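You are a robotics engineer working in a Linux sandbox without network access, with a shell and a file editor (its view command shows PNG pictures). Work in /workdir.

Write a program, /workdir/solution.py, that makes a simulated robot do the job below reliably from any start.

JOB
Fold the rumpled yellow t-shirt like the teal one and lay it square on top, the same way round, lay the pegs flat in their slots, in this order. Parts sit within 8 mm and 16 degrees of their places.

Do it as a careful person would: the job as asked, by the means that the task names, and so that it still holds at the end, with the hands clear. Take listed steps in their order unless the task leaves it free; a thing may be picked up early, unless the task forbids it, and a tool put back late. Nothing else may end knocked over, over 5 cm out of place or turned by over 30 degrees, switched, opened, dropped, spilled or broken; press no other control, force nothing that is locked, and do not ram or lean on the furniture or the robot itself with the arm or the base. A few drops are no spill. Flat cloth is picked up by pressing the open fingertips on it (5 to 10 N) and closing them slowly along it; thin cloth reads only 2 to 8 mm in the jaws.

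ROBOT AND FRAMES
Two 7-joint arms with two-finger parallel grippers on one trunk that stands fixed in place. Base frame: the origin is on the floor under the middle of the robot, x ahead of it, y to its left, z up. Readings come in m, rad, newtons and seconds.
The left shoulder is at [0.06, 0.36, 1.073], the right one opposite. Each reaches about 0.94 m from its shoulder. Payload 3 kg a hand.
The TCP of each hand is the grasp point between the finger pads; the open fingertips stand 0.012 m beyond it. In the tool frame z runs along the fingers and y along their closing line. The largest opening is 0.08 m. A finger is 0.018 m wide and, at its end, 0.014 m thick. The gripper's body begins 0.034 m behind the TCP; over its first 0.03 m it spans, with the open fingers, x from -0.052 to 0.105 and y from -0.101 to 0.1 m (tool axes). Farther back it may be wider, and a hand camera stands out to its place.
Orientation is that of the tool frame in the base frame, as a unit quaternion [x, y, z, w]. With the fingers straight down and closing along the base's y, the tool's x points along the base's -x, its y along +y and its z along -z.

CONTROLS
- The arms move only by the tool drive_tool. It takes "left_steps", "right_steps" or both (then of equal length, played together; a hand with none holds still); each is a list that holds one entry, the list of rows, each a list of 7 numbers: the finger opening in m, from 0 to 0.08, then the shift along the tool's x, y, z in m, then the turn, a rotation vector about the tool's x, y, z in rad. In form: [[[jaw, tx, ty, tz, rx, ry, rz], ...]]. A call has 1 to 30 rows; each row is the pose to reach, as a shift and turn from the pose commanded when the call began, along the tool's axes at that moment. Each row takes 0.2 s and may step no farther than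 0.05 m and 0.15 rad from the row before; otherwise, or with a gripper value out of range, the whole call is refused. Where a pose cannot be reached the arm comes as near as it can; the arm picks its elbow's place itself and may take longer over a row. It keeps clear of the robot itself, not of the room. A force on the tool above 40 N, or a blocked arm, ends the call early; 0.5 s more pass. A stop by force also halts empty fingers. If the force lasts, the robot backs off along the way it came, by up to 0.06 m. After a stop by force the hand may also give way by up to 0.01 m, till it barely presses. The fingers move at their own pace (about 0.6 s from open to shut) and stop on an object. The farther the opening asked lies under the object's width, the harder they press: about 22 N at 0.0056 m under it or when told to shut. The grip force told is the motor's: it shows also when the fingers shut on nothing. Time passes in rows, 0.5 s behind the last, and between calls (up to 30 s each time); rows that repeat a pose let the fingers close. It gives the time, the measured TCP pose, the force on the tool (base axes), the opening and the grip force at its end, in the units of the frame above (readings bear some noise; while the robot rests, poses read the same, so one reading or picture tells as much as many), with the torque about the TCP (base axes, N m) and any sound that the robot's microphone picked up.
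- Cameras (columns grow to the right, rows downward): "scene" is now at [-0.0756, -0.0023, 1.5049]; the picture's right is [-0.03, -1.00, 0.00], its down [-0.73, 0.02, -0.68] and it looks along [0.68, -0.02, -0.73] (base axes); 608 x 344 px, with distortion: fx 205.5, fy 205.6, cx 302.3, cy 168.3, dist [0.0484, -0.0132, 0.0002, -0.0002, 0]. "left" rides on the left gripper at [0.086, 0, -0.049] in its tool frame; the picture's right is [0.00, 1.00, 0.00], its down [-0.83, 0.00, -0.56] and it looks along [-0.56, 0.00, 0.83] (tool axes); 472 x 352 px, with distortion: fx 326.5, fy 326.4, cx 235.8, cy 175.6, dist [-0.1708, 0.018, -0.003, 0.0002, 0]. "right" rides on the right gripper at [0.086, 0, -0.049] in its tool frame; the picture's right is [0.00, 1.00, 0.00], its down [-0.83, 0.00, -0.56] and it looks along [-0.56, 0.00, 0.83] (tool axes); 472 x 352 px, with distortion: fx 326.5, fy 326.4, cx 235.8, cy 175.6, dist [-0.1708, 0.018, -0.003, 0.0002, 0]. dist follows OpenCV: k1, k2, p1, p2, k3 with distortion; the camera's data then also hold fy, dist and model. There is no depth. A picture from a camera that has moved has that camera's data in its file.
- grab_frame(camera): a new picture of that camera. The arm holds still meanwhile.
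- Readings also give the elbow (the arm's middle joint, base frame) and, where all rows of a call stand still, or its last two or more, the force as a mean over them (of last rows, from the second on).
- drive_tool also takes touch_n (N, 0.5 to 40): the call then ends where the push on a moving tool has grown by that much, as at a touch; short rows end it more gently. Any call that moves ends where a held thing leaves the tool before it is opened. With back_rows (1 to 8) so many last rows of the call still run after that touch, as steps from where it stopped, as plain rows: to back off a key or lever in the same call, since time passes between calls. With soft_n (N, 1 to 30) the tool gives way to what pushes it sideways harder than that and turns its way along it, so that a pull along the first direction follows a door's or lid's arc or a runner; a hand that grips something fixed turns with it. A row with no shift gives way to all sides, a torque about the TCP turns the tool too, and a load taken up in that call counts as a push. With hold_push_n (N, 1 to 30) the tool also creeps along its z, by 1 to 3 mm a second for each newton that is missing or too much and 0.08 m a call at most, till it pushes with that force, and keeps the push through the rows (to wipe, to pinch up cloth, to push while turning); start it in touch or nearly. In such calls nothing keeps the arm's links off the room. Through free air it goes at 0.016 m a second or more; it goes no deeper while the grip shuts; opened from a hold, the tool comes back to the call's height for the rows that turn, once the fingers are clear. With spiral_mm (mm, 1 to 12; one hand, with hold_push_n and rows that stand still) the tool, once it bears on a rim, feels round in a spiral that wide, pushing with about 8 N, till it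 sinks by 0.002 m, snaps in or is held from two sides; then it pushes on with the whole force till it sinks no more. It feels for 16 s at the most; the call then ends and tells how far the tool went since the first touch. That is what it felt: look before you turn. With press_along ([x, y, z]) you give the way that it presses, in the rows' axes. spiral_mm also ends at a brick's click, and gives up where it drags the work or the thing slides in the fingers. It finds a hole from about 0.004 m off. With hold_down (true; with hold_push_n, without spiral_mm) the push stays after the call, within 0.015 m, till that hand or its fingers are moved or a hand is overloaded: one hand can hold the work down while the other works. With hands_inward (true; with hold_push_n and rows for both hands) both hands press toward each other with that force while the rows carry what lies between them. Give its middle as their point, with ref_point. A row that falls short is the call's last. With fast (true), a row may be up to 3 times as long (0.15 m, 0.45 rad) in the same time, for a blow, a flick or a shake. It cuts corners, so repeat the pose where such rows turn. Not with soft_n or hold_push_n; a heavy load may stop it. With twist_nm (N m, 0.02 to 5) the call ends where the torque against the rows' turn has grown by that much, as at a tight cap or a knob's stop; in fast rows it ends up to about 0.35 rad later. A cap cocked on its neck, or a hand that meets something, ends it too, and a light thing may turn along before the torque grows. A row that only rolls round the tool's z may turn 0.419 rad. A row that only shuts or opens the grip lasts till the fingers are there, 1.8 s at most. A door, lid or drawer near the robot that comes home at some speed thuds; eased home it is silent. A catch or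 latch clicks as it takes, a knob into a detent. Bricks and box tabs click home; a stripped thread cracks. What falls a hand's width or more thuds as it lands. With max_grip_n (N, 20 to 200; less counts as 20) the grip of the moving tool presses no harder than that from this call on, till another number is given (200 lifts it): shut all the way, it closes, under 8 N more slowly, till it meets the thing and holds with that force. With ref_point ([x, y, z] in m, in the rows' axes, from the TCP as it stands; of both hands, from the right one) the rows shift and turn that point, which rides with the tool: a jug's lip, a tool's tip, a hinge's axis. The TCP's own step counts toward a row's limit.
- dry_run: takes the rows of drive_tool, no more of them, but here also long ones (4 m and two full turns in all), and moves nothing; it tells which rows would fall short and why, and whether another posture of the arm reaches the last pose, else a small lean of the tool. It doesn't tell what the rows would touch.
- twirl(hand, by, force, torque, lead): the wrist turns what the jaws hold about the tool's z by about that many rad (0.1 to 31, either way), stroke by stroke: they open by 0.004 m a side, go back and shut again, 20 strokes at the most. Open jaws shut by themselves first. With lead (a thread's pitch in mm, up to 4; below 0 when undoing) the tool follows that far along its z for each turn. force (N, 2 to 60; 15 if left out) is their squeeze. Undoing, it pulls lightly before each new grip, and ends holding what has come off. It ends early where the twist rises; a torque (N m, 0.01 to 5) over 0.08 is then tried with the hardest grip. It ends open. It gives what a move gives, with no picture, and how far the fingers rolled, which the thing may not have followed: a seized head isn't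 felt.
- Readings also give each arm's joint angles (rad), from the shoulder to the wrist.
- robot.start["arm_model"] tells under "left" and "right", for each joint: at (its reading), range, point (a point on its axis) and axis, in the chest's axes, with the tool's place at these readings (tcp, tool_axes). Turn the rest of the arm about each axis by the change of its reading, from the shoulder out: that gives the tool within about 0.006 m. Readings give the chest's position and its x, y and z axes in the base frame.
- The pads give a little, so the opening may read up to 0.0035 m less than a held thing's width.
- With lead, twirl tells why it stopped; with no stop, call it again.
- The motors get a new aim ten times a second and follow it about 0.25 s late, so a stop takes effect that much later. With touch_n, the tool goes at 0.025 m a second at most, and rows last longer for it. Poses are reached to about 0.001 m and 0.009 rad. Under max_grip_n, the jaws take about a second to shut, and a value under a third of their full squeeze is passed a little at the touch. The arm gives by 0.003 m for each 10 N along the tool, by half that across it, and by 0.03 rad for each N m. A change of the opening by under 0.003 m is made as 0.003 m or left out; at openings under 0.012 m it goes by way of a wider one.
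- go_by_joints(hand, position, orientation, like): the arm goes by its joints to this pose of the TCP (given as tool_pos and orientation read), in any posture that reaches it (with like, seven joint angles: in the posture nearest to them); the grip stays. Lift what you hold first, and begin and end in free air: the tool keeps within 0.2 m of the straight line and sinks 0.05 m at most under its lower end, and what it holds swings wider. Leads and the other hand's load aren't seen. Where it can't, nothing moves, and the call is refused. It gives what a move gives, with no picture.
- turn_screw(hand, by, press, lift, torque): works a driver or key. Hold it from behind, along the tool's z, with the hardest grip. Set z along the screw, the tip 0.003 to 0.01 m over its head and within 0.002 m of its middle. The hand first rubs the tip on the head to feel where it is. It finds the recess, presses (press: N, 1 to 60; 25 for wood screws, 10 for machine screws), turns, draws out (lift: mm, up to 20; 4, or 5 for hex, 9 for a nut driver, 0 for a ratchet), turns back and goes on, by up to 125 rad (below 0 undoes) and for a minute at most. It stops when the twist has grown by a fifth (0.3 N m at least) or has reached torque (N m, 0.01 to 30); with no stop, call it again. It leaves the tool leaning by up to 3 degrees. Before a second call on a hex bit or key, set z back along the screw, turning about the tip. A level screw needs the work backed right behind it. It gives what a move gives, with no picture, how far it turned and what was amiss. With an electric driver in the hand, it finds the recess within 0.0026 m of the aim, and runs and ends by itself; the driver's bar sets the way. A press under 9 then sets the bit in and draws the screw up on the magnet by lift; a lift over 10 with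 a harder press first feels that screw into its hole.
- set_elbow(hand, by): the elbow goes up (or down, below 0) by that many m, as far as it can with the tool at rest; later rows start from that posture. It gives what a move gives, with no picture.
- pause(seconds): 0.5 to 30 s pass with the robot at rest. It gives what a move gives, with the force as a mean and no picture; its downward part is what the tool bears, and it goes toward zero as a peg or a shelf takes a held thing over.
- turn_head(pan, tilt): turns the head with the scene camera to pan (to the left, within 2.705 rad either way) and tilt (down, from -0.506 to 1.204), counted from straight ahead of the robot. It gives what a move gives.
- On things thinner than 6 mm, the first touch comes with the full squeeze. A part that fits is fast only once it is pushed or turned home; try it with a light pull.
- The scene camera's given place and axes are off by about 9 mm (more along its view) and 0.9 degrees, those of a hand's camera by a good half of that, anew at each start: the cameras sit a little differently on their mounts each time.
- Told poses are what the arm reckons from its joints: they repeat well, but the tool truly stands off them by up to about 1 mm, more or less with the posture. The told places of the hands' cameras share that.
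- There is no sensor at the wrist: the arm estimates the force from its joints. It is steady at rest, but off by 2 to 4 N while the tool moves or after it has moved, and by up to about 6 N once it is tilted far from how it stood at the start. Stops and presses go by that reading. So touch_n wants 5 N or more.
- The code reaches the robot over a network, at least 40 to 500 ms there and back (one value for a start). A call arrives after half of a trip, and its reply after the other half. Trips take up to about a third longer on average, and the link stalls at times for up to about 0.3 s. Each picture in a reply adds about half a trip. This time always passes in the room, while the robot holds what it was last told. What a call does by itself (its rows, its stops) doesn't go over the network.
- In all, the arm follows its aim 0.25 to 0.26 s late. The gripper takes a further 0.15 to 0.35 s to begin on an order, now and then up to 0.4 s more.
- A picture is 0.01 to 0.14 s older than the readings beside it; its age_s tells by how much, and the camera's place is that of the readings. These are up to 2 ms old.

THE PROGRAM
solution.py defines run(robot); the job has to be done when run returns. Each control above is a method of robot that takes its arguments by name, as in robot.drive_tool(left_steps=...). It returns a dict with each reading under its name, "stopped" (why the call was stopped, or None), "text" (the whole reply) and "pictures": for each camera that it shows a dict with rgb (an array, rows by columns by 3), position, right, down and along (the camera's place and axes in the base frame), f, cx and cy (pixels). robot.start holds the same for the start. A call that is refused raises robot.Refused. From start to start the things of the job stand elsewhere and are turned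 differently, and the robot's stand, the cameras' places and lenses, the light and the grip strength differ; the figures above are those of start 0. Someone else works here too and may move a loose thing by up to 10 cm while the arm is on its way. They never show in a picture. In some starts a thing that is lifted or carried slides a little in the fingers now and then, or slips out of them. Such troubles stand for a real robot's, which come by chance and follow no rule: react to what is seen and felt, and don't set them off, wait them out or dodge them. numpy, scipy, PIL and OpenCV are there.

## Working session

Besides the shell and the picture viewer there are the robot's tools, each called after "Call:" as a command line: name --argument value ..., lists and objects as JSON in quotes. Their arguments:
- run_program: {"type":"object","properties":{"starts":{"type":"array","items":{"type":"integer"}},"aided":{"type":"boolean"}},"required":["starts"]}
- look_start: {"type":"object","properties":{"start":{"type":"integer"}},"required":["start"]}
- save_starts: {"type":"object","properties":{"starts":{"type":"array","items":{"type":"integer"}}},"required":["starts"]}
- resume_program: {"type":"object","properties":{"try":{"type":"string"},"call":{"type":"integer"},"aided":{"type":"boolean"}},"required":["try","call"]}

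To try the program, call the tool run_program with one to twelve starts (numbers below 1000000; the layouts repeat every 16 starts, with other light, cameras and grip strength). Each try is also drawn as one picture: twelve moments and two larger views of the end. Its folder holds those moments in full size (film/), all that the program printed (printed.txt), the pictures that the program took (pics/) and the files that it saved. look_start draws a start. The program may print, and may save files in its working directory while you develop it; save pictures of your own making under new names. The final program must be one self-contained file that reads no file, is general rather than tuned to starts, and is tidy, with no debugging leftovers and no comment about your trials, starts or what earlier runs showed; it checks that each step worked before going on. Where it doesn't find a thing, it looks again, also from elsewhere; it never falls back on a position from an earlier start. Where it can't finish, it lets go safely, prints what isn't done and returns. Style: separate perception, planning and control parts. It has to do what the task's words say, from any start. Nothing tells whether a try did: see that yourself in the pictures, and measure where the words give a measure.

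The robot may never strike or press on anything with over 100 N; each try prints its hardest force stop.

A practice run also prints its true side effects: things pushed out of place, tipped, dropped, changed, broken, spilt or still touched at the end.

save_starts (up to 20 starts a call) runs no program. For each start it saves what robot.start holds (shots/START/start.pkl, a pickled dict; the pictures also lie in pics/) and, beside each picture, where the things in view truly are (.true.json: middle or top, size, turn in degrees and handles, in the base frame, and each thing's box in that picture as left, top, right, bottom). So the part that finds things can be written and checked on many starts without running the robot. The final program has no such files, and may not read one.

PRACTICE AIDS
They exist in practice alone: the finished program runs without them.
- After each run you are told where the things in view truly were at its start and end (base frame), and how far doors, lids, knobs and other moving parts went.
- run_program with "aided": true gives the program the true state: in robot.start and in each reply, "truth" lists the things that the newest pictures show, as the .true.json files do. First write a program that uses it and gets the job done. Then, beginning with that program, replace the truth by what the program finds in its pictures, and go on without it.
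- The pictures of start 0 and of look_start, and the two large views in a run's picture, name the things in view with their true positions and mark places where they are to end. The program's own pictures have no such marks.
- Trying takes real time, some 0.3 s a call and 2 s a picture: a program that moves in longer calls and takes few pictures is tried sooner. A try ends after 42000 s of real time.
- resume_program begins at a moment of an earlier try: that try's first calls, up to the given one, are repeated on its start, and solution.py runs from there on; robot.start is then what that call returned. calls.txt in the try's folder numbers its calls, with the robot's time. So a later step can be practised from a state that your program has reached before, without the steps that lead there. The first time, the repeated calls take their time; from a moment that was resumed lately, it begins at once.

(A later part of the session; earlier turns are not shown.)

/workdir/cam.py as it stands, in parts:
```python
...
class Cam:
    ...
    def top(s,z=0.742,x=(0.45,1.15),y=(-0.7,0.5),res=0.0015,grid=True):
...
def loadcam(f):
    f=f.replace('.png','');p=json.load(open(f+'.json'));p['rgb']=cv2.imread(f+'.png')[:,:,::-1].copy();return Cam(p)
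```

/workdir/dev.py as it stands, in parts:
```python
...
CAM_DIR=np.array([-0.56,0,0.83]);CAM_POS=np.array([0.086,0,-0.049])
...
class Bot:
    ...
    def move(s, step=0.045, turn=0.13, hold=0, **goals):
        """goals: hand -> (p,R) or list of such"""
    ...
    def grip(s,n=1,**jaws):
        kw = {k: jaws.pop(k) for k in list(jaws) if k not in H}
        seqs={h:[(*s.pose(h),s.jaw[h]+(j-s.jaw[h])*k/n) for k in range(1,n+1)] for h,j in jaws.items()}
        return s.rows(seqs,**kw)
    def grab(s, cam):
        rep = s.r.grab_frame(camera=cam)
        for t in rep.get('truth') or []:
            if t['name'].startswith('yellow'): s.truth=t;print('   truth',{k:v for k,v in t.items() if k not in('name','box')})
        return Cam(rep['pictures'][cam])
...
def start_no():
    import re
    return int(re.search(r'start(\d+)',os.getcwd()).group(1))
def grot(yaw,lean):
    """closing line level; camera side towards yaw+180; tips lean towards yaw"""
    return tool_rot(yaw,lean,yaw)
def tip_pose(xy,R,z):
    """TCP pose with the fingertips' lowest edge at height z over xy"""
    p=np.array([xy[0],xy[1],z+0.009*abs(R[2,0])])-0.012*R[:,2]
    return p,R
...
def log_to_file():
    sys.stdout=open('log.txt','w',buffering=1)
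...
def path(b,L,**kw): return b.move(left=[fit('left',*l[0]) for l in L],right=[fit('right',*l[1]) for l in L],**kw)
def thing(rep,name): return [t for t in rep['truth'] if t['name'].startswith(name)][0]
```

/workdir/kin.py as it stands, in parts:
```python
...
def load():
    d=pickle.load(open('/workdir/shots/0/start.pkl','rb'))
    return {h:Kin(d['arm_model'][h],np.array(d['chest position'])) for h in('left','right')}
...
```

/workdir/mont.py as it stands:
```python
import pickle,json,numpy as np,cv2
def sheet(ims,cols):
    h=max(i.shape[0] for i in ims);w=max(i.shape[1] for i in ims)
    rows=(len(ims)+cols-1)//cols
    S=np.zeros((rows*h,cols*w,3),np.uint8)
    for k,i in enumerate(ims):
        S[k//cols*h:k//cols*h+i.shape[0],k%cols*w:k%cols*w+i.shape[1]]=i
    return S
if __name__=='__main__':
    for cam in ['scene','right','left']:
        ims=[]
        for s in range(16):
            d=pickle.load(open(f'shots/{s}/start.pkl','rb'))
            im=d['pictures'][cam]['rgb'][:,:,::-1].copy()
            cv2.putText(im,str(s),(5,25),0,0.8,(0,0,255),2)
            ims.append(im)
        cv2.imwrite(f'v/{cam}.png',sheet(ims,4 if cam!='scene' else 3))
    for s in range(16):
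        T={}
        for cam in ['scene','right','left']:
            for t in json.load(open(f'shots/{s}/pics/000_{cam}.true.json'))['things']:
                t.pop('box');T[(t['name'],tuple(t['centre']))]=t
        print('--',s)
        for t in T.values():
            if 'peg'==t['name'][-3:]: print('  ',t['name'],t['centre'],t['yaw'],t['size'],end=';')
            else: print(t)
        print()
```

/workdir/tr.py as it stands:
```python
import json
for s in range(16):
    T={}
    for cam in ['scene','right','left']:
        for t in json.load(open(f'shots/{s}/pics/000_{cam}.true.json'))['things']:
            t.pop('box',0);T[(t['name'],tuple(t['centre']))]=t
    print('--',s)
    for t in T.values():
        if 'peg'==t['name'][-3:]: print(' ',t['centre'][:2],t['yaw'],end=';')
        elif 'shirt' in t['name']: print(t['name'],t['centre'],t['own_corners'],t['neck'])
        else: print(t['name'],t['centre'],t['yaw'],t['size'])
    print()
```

View /workdir/v/a.png

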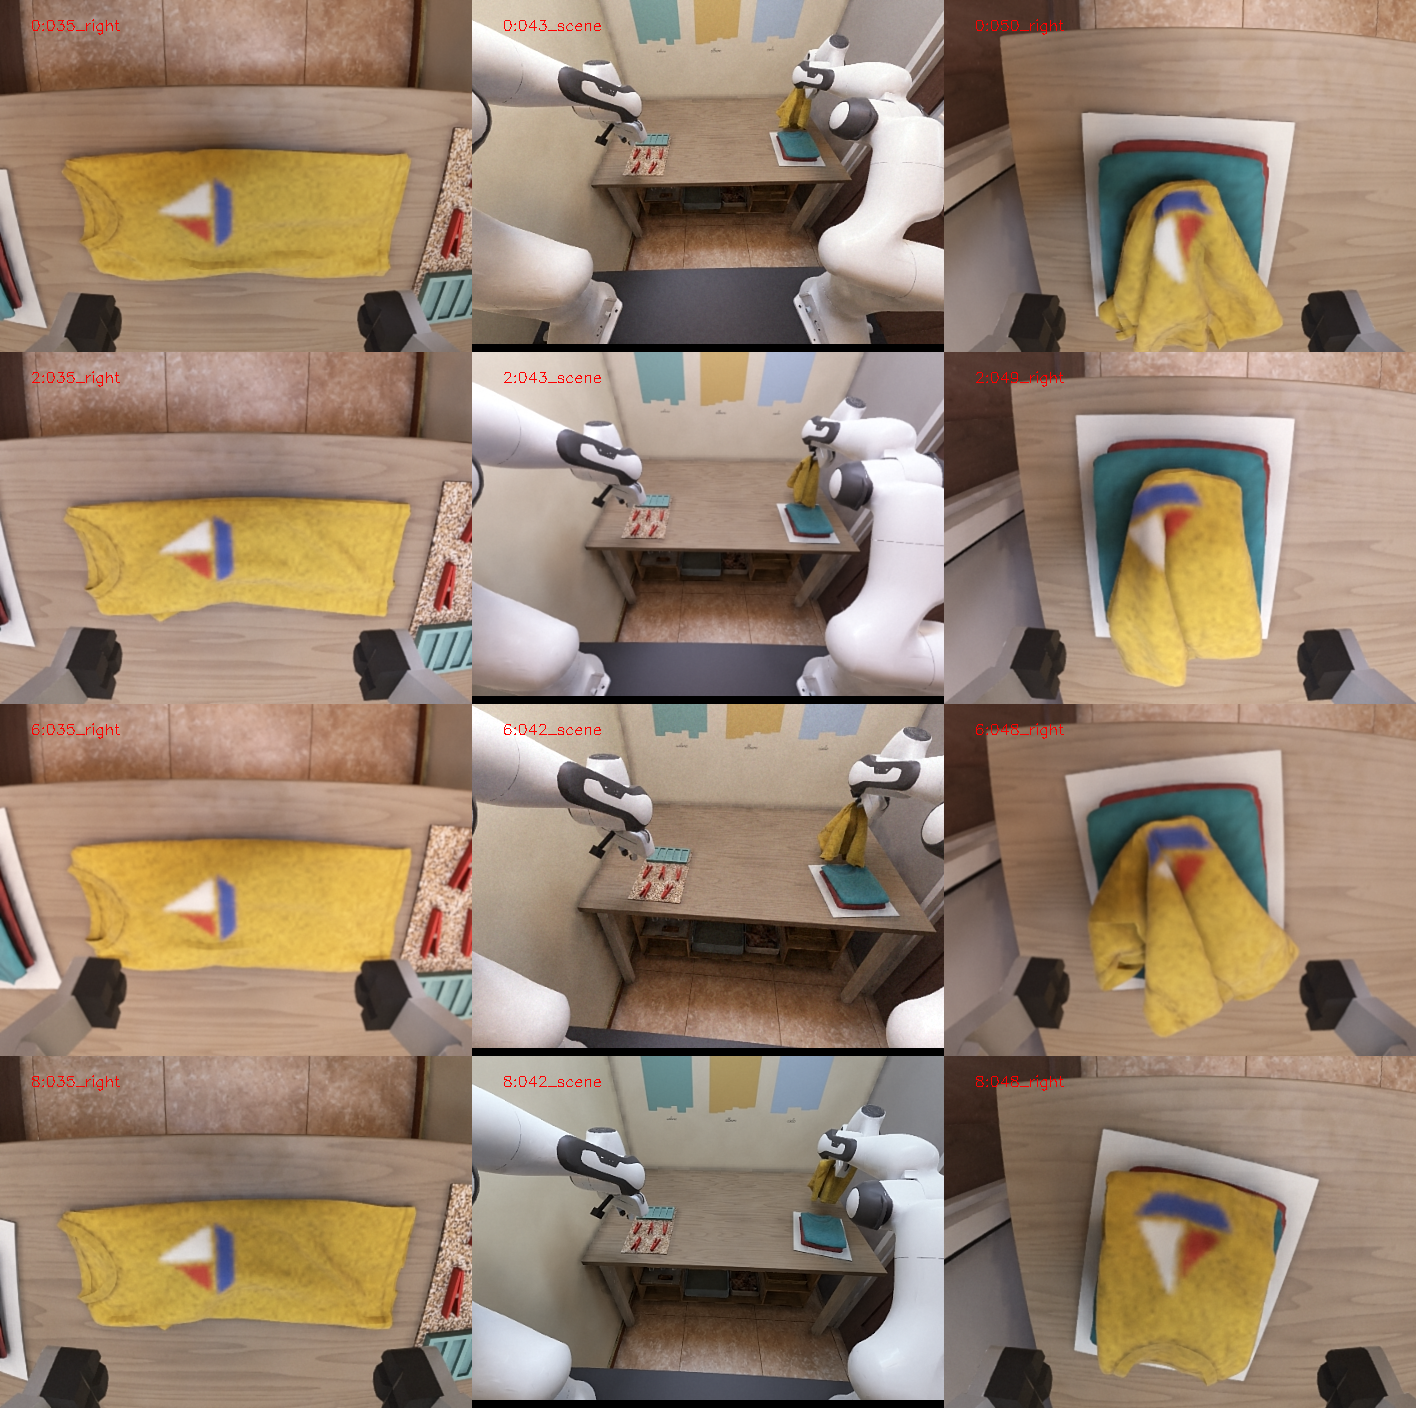

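View /workdir/runs/008_start8/film.png

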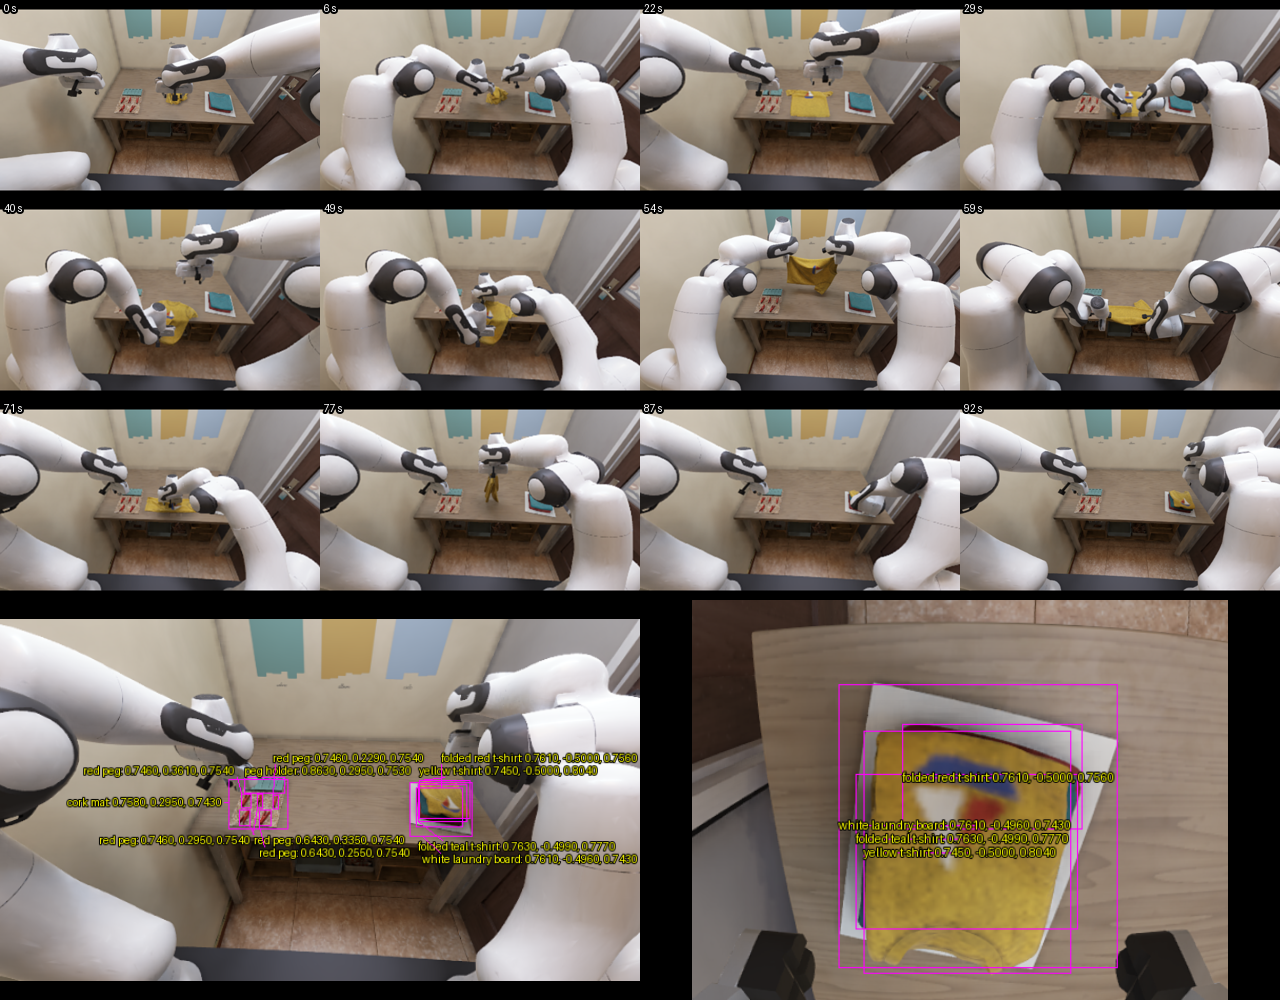

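```bash
cd /workdir; python - <<'E'
import cv2,glob,numpy as np
from cam import *
from mont import sheet
ims=[]
for s in (8,4,10,6):
    fs=sorted(glob.glob(f'runs/008_start{s}/pics/*.png'))
    im=cv2.imread(fs[-2]);ims.append(cv2.resize(im[30:170,340:480],None,fx=2.5,fy=2.5,interpolation=cv2.INTER_CUBIC))
for s in (8,4,10,6):
    fs=sorted(glob.glob(f'runs/008_start{s}/pics/*.png'))
    ims.append(loadcam(fs[-1]).top(z=0.81,x=(.58,.93),y=(-.66,-.31),res=.001))
for s in (8,4,10,6):
    fs=sorted(glob.glob(f'runs/008_start{s}/pics/*.png'))
    ims.append(loadcam(fs[-3]).top(z=0.75,x=(.48,.97),y=(-.31,.18),res=.0014))
cv2.imwrite('v/a.png',sheet(ims,4))
print(cv2.imread('runs/008_start8/film/09_77s.png').shape)
E
python - <<'E'
import pickle
d=pickle.load(open('/workdir/shots/0/start.pkl','rb'))
print(d['arm_model']['right']['range'],d['arm_model']['left']['range'])
E
cat runs/008_start0/calls.txt | cut -c1-120 | sed -n 30,40p
```

```text
(400, 640, 3)
[[-2.86234, 2.86234], [-1.72788, 1.72788], [-2.86234, 2.86234], [0.10472, 3.03687], [-2.86234, 2.86234], [-0.57596, 3.12414], [-3.64774, 2.07694]] [[-2.86234, 2.86234], [-1.72788, 1.72788], [-2.86234, 2.86234], [0.10472, 3.03687], [-2.86234, 2.86234], [-0.57596, 3.12414], [-3.64774, 2.07694]]
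30 87.3 s drive_tool
31 87.6 s grab_frame
32 91.2 s drive_tool
33 92.8 s drive_tool
34 94.4 s drive_tool
35 98.0 s drive_tool
36 98.4 s grab_frame
```

View /workdir/v/a.png

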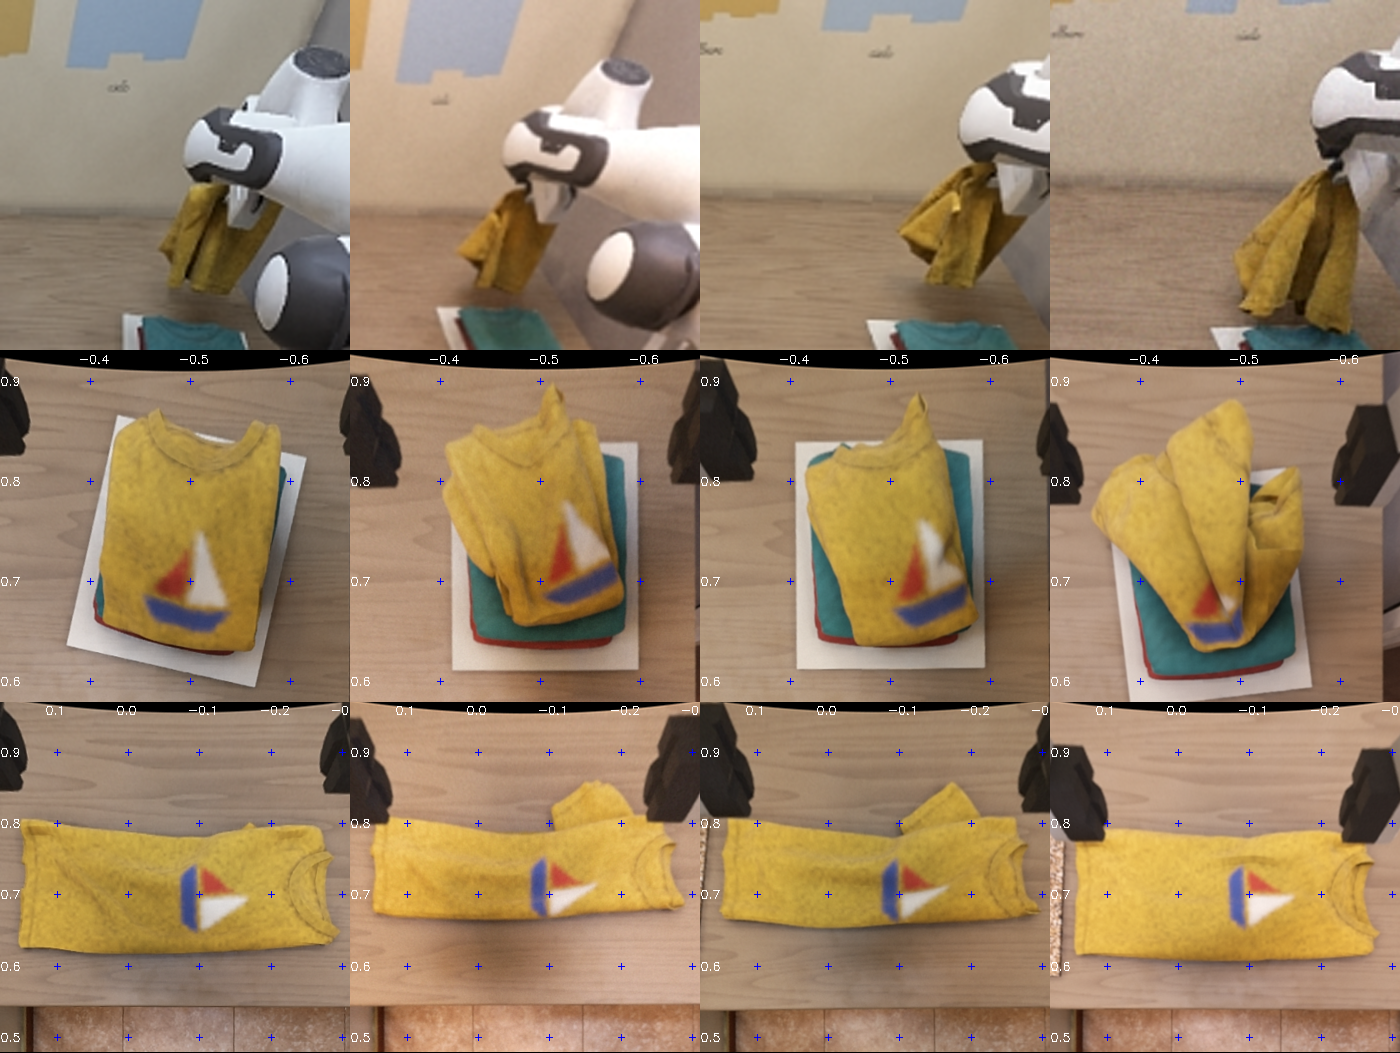

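```bash
cd /workdir
python show.py 3 raw; ls runs/003_start1/pics/*.png; python tr.py | head -40
```

```text
runs/003_start1/pics/000_left.png
runs/003_start1/pics/000_right.png
runs/003_start1/pics/000_scene.png
runs/003_start1/pics/002_right.png
runs/003_start1/pics/003_left.png
runs/003_start1/pics/004_scene.png
runs/003_start1/pics/006_right.png
runs/003_start1/pics/007_left.png
runs/003_start1/pics/010_right.png
runs/003_start1/pics/011_left.png
-- 0
yellow t-shirt [0.821, -0.126, 0.772] [[0.742, -0.13, 0.741], [0.814, -0.122, 0.741], [0.87, -0.224, 0.741], [0.766, -0.049, 0.741]] [0.905, -0.148, 0.745]
peg holder [0.862, 0.3, 0.753] -92.0 [0.176, 0.094, 0.015]
  [0.747, 0.37] -8.0;  [0.745, 0.304] -178.0;  [0.742, 0.238] 3.0;  [0.643, 0.348] 167.0;  [0.64, 0.268] -16.0;cork mat [0.757, 0.304, 0.743] -92.0 [0.2, 0.32, 0.006]

-- 1
yellow t-shirt [0.821, -0.126, 0.772] [[0.742, -0.13, 0.741], [0.814, -0.122, 0.741], [0.87, -0.225, 0.741], [0.766, -0.049, 0.741]] [0.905, -0.149, 0.745]
peg holder [0.864, 0.285, 0.753] -90.0 [0.176, 0.094, 0.015]
  [0.748, 0.352] -6.0;  [0.747, 0.286] -176.0;  [0.747, 0.22] 5.0;  [0.645, 0.327] 169.0;  [0.644, 0.247] -14.0;
-- 2
yellow t-shirt [0.821, -0.126, 0.772] [[0.742, -0.13, 0.741], [0.814, -0.122, 0.741], [0.87, -0.224, 0.741], [0.766, -0.049, 0.741]] [0.905, -0.148, 0.745]
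peg holder [0.863, 0.295, 0.753] -90.0 [0.176, 0.094, 0.015]
  [0.746, 0.361] -6.0;  [0.746, 0.295] -176.0;  [0.746, 0.229] 5.0;  [0.643, 0.335] 169.0;  [0.643, 0.255] -14.0;cork mat [0.758, 0.295, 0.743] -90.0 [0.2, 0.32, 0.006]

-- 3
yellow t-shirt [0.821, -0.126, 0.772] [[0.742, -0.13, 0.741], [0.814, -0.122, 0.741], [0.87, -0.225, 0.741], [0.766, -0.049, 0.741]] [0.905, -0.149, 0.745]
peg holder [0.863, 0.295, 0.753] -90.0 [0.176, 0.094, 0.015]
  [0.746, 0.361] -6.0;  [0.746, 0.295] -176.0;  [0.746, 0.229] 5.0;  [0.643, 0.335] 169.0;  [0.643, 0.255] -14.0;cork mat [0.758, 0.295, 0.743] -90.0 [0.2, 0.32, 0.006]

-- 4
yellow t-shirt [0.821, -0.126, 0.772] [[0.742, -0.13, 0.741], [0.814, -0.122, 0.741], [0.87, -0.225, 0.741], [0.766, -0.049, 0.741]] [0.905, -0.149, 0.745]
peg holder [0.863, 0.295, 0.753] -90.0 [0.176, 0.094, 0.015]
  [0.746, 0.361] -6.0;  [0.746, 0.295] -176.0;  [0.746, 0.229] 5.0;  [0.643, 0.335] 169.0;  [0.643, 0.255] -14.0;
-- 5
yellow t-shirt [0.821, -0.126, 0.772] [[0.742, -0.13, 0.741], [0.814, -0.122, 0.741], [0.87, -0.224, 0.741], [0.766, -0.049, 0.741]] [0.905, -0.148, 0.745]
peg holder [0.863, 0.29, 0.753] -90.0 [0.176, 0.094, 0.015]
  [0.746, 0.356] -6.0;  [0.746, 0.29] -176.0;  [0.746, 0.224] 5.0;  [0.643, 0.33] 169.0;  [0.643, 0.25] -14.0;
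-- 6
yellow t-shirt [0.821, -0.126, 0.772] [[0.742, -0.13, 0.741], [0.814, -0.122, 0.741], [0.87, -0.224, 0.741], [0.766, -0.049, 0.741]] [0.905, -0.148, 0.745]
peg holder [0.861, 0.264, 0.753] -92.0 [0.176, 0.094, 0.015]
  [0.746, 0.333] -8.0;  [0.745, 0.267] -178.0;  [0.743, 0.201] 3.0;  [0.643, 0.31] 167.0;  [0.64, 0.23] -16.0;
-- 7
yellow t-shirt [0.821, -0.126, 0.772] [[0.742, -0.13, 0.741], [0.814, -0.122, 0.741], [0.87, -0.225, 0.741], [0.766, -0.049, 0.741]] [0.905, -0.149, 0.745]
peg holder [0.863, 0.295, 0.753] -90.0 [0.176, 0.094, 0.015]
  [0.746, 0.361] -6.0;  [0.746, 0.295] -176.0;  [0.746, 0.229] 5.0;  [0.643, 0.335] 169.0;  [0.643, 0.255] -14.0;cork mat [0.758, 0.295, 0.743] -90.0 [0.2, 0.32, 0.006]

-- 8
yellow t-shirt [0.821, -0.126, 0.772] [[0.742, -0.13, 0.741], [0.814, -0.122, 0.741], [0.87, -0.224, 0.741], [0.766, -0.049, 0.741]] [0.905, -0.148, 0.745]
peg holder [0.863, 0.295, 0.753] -90.0 [0.176, 0.094, 0.015]
  [0.746, 0.361] -6.0;  [0.746, 0.295] -176.0;  [0.746, 0.229] 5.0;  [0.643, 0.335] 169.0;  [0.643, 0.255] -14.0;
```

View /workdir/v/a.png

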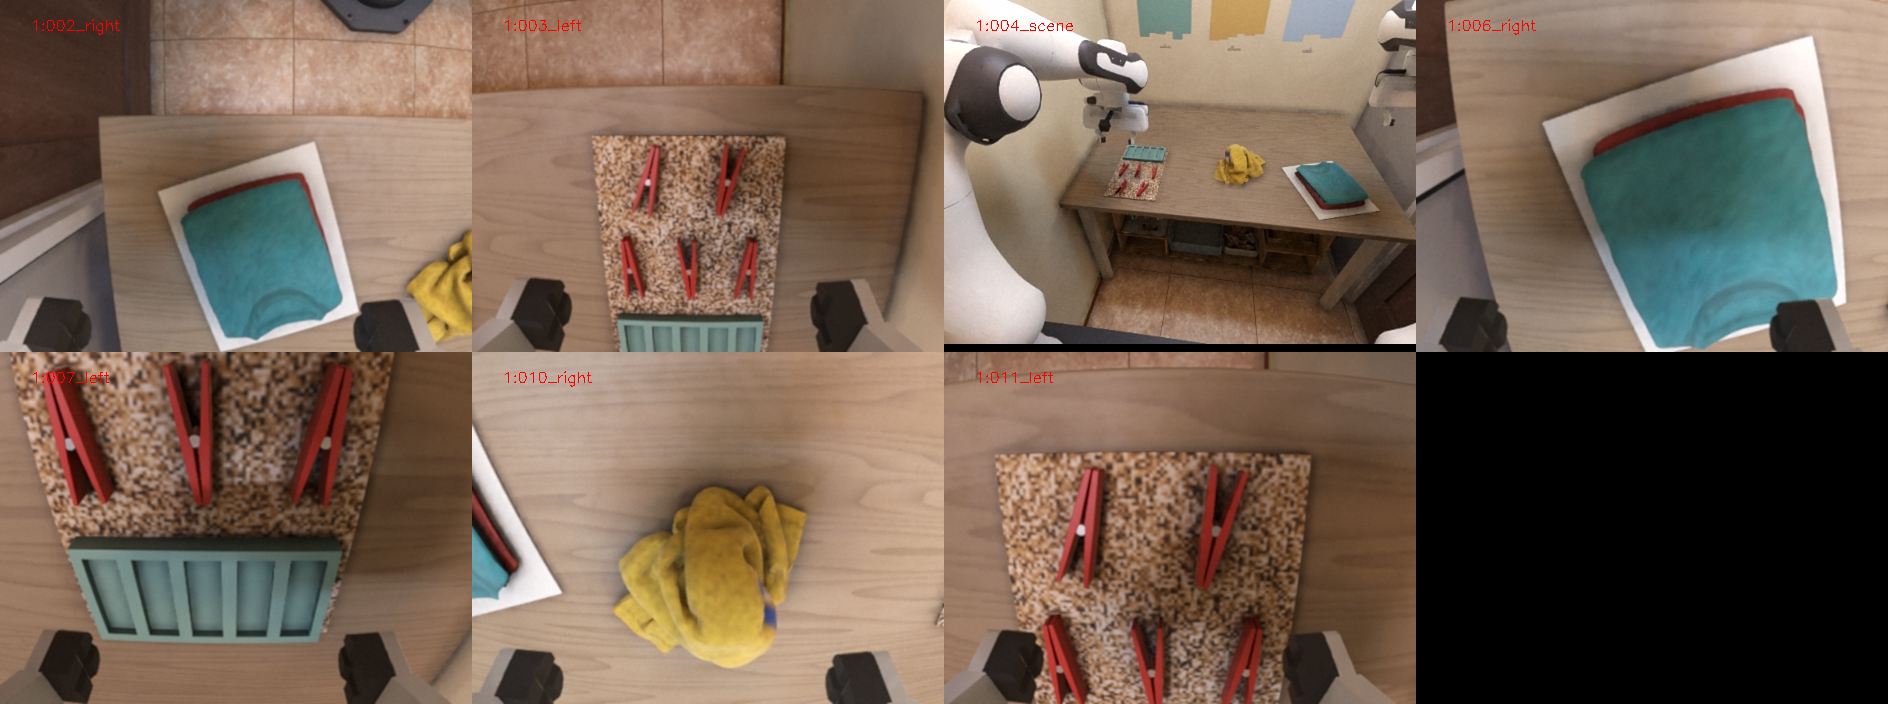

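```bash
cd /workdir; python - <<'E'
import json
for cam in ('left','scene'):
    d=json.load(open(f'shots/0/pics/000_{cam}.true.json'))
    print({k:v for k,v in d.items() if k!='things'})
    for t in d['things']: print(t)
import cv2
from cam import *
c=loadcam('runs/003_start1/pics/007_left.png')
a=c.top(z=.761,x=(.69,.93),y=(.17,.40),res=.0003)
b=cv2.resize(cv2.imread('start0/pics/000_scene.png')[120:230,150:300],None,fx=6,fy=6,interpolation=cv2.INTER_CUBIC)
from mont import sheet
cv2.imwrite('v/a.png',sheet([a,b],2))
E
```

```text
{'time_s': 0.0}
{'name': 'yellow t-shirt', 'centre': [0.821, -0.126, 0.772], 'corners': [[0.868, -0.244, 0.748], [0.92, -0.17, 0.742], [0.75, -0.026, 0.743], [0.72, -0.075, 0.744]], 'top_z': 0.851, 'own_corners': [[0.742, -0.13, 0.741], [0.814, -0.122, 0.741], [0.87, -0.224, 0.741], [0.766, -0.049, 0.741]], 'lies_open': 0.21, 'neck': [0.905, -0.148, 0.745], 'box': [-23, 226, 41, 333]}
{'name': 'peg holder', 'centre': [0.862, 0.3, 0.753], 'size': [0.176, 0.094, 0.015], 'yaw': -92.0, 'tilt': 0, 'foot_top_z': [0.746, 0.761], 'box': [166, 275, 278, 317]}
{'name': 'red peg', 'centre': [0.747, 0.37, 0.754], 'size': [0.074, 0.021, 0.016], 'yaw': -8.0, 'tilt': 0, 'foot_top_z': [0.746, 0.762], 'box': [257, 229, 277, 272]}
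{'name': 'red peg', 'centre': [0.745, 0.304, 0.754], 'size': [0.074, 0.021, 0.016], 'yaw': -178.0, 'tilt': 0, 'foot_top_z': [0.746, 0.762], 'box': [213, 228, 228, 271]}
{'name': 'red peg', 'centre': [0.742, 0.238, 0.754], 'size': [0.074, 0.021, 0.016], 'yaw': 3.0, 'tilt': 0, 'foot_top_z': [0.746, 0.762], 'box': [168, 227, 188, 270]}
{'name': 'red peg', 'centre': [0.643, 0.348, 0.754], 'size': [0.074, 0.021, 0.016], 'yaw': 167.0, 'tilt': 0, 'foot_top_z': [0.746, 0.762], 'box': [244, 165, 271, 220]}
{'name': 'red peg', 'centre': [0.64, 0.268, 0.754], 'size': [0.074, 0.021, 0.016], 'yaw': -16.0, 'tilt': 0, 'foot_top_z': [0.746, 0.762], 'box': [176, 164, 201, 220]}
{'name': 'cork mat', 'centre': [0.757, 0.304, 0.743], 'size': [0.2, 0.32, 0.006], 'yaw': -92.0, 'tilt': 0, 'foot_top_z': [0.74, 0.746], 'box': [140, 155, 306, 311]}
{'time_s': 0.0}
{'name': 'yellow t-shirt', 'centre': [0.821, -0.126, 0.772], 'corners': [[0.868, -0.244, 0.748], [0.92, -0.17, 0.742], [0.75, -0.026, 0.743], [0.72, -0.075, 0.744]], 'top_z': 0.851, 'own_corners': [[0.742, -0.13, 0.741], [0.814, -0.122, 0.741], [0.87, -0.224, 0.741], [0.766, -0.049, 0.741]], 'lies_open': 0.21, 'neck': [0.905, -0.148, 0.745], 'box': [306, 140, 338, 156]}
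{'name': 'peg holder', 'centre': [0.862, 0.3, 0.753], 'size': [0.176, 0.094, 0.015], 'yaw': -92.0, 'tilt': 0, 'foot_top_z': [0.746, 0.761], 'box': [231, 134, 266, 146]}
{'name': 'red peg', 'centre': [0.747, 0.37, 0.754], 'size': [0.074, 0.021, 0.016], 'yaw': -8.0, 'tilt': 0, 'foot_top_z': [0.746, 0.762], 'box': [229, 148, 237, 160]}
{'name': 'red peg', 'centre': [0.745, 0.304, 0.754], 'size': [0.074, 0.021, 0.016], 'yaw': -178.0, 'tilt': 0, 'foot_top_z': [0.746, 0.762], 'box': [242, 148, 247, 160]}
{'name': 'red peg', 'centre': [0.742, 0.238, 0.754], 'size': [0.074, 0.021, 0.016], 'yaw': 3.0, 'tilt': 0, 'foot_top_z': [0.746, 0.762], 'box': [255, 148, 259, 160]}
{'name': 'red peg', 'centre': [0.643, 0.348, 0.754], 'size': [0.074, 0.021, 0.016], 'yaw': 167.0, 'tilt': 0, 'foot_top_z': [0.746, 0.762], 'box': [227, 161, 236, 174]}
{'name': 'red peg', 'centre': [0.64, 0.268, 0.754], 'size': [0.074, 0.021, 0.016], 'yaw': -16.0, 'tilt': 0, 'foot_top_z': [0.746, 0.762], 'box': [244, 161, 254, 174]}
{'name': 'cork mat', 'centre': [0.757, 0.304, 0.743], 'size': [0.2, 0.32, 0.006], 'yaw': -92.0, 'tilt': 0, 'foot_top_z': [0.74, 0.746], 'box': [218, 135, 267, 176]}
```

View /workdir/v/a.png

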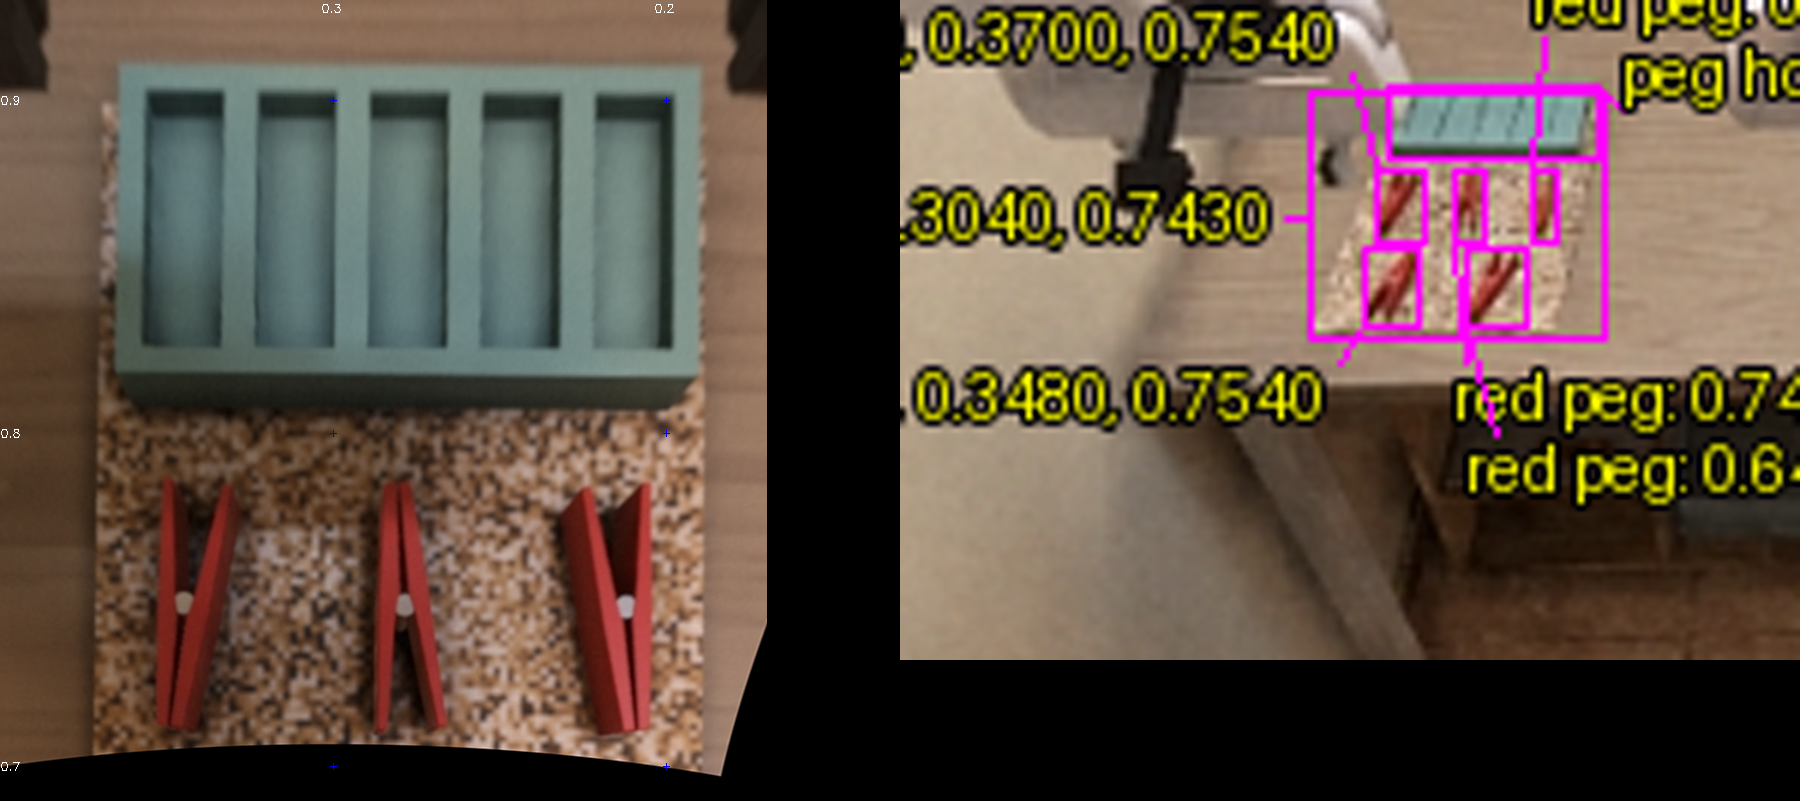

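```bash
cd /workdir; cat >> dev.py <<'E'
def view(target,yaw,lean,dist):
    R=grot(yaw,lean);eye=np.array(target,float)-R@CAM_DIR*dist
    return eye-R@CAM_POS,R
def things(rep,name): return [t for t in rep['truth'] if t['name'].startswith(name)]
E
cat > solution.py <<'E'
import sys; sys.path.insert(0,'/workdir')
from dev import *
def run(robot):
    log_to_file()
    b = Bot(robot); s=start_no(); print(time.strftime('%X'))
    mat=thing(robot.start,'cork')['centre']
    m=np.array([mat[0]-0.01,mat[1],0.746])
    b.move(right=([0.50,-0.30,1.10],grot(0,0)))
    for yaw,lean,d in [(0,-15,0.36),(55,-12,0.33),(0,12,0.33),(-55,-12,0.33)]:
        b.move(left=view(m,yaw,lean,d));b.grab('left')
    b.move(left=([0.36,0.36,1.15],grot(0,0)))
    for yaw,lean,d in [(45,15,0.42),(90,10,0.40),(15,10,0.40)]:
        b.move(right=view(m+[0,-0.04,0],yaw,lean,d));b.grab('right')
    b.move(right=([0.50,-0.30,1.10],grot(0,0)))
    b.move(left=view(m,0,-15,0.36));rep=robot.grab_frame(camera='left')
    pegs=things(rep,'red peg');ho=thing(rep,'peg holder');print(pegs,ho)
    a=np.radians(ho['yaw']);u=np.array([np.cos(a),np.sin(a)]);hy=ho['yaw']+90
    lean=10;up=np.array([0,0,0.05]);gz=[0.007,0.009,0.005][s%3]
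    b.move(left=view([*ho['centre'][:2],0.761],hy,0,0.2));b.grab('left')
    for k,pg in enumerate(sorted(pegs,key=lambda t:-t['centre'][1])):
        yaw=(pg['yaw']+90)%180-90;R=grot(yaw,lean)
        b.jaw['left']=0.04
        p,_=tip_pose(pg['centre'][:2],R,0.746+gz)
        b.move(left=(p+up,R));b.grab('left')
        b.move(left=[(p+up*.2,R),(p,R)],hold=1)
        b.grip(left=0.0,**({'max_grip_n':20} if s%2 else {}))
        b.move(left=(p+up*.8,R));rep=robot.grab_frame(camera='left');print(things(rep,'red peg'))
        R=grot(hy,lean);xy=np.array(ho['centre'][:2])+u*0.034*(k-2)
        p,_=tip_pose(xy,R,0.7615)
        b.move(left=[(p+up*.6,R),(p+[0,0,gz+0.004],R)],hold=1);b.grab('left')
        b.move(left=(p,R),touch_n=6)
        b.grip(left=b.last['left_opening']+0.007)
        b.move(left=(p+up,R));rep=robot.grab_frame(camera='left');print(things(rep,'red peg'))
    b.jaw['left']=0.08
    b.move(left=view([*ho['centre'][:2],0.761],hy,0,0.2));b.grab('left')
    b.move(left=view(m,0,-15,0.36));rep=robot.grab_frame(camera='left');print(things(rep,'red peg'),thing(rep,'peg holder'))
    b.move(left=([0.55,0.1,1.0],grot(0,25)),right=([0.75,-0.25,1.0],grot(0,0)))
    b.move(right=([0.75,-0.06,0.93],grot(0,0)))
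    for x in (0.55,0.59,0.61,0.625):
        b.move(left=([x,-0.06,0.93],grot(0,25)),touch_n=8)
    b.grab('scene')
    b.move(left=([0.50,0.15,1.0],grot(0,25)))
    print(time.strftime('%X'))
E
```

```text
(no output)
```

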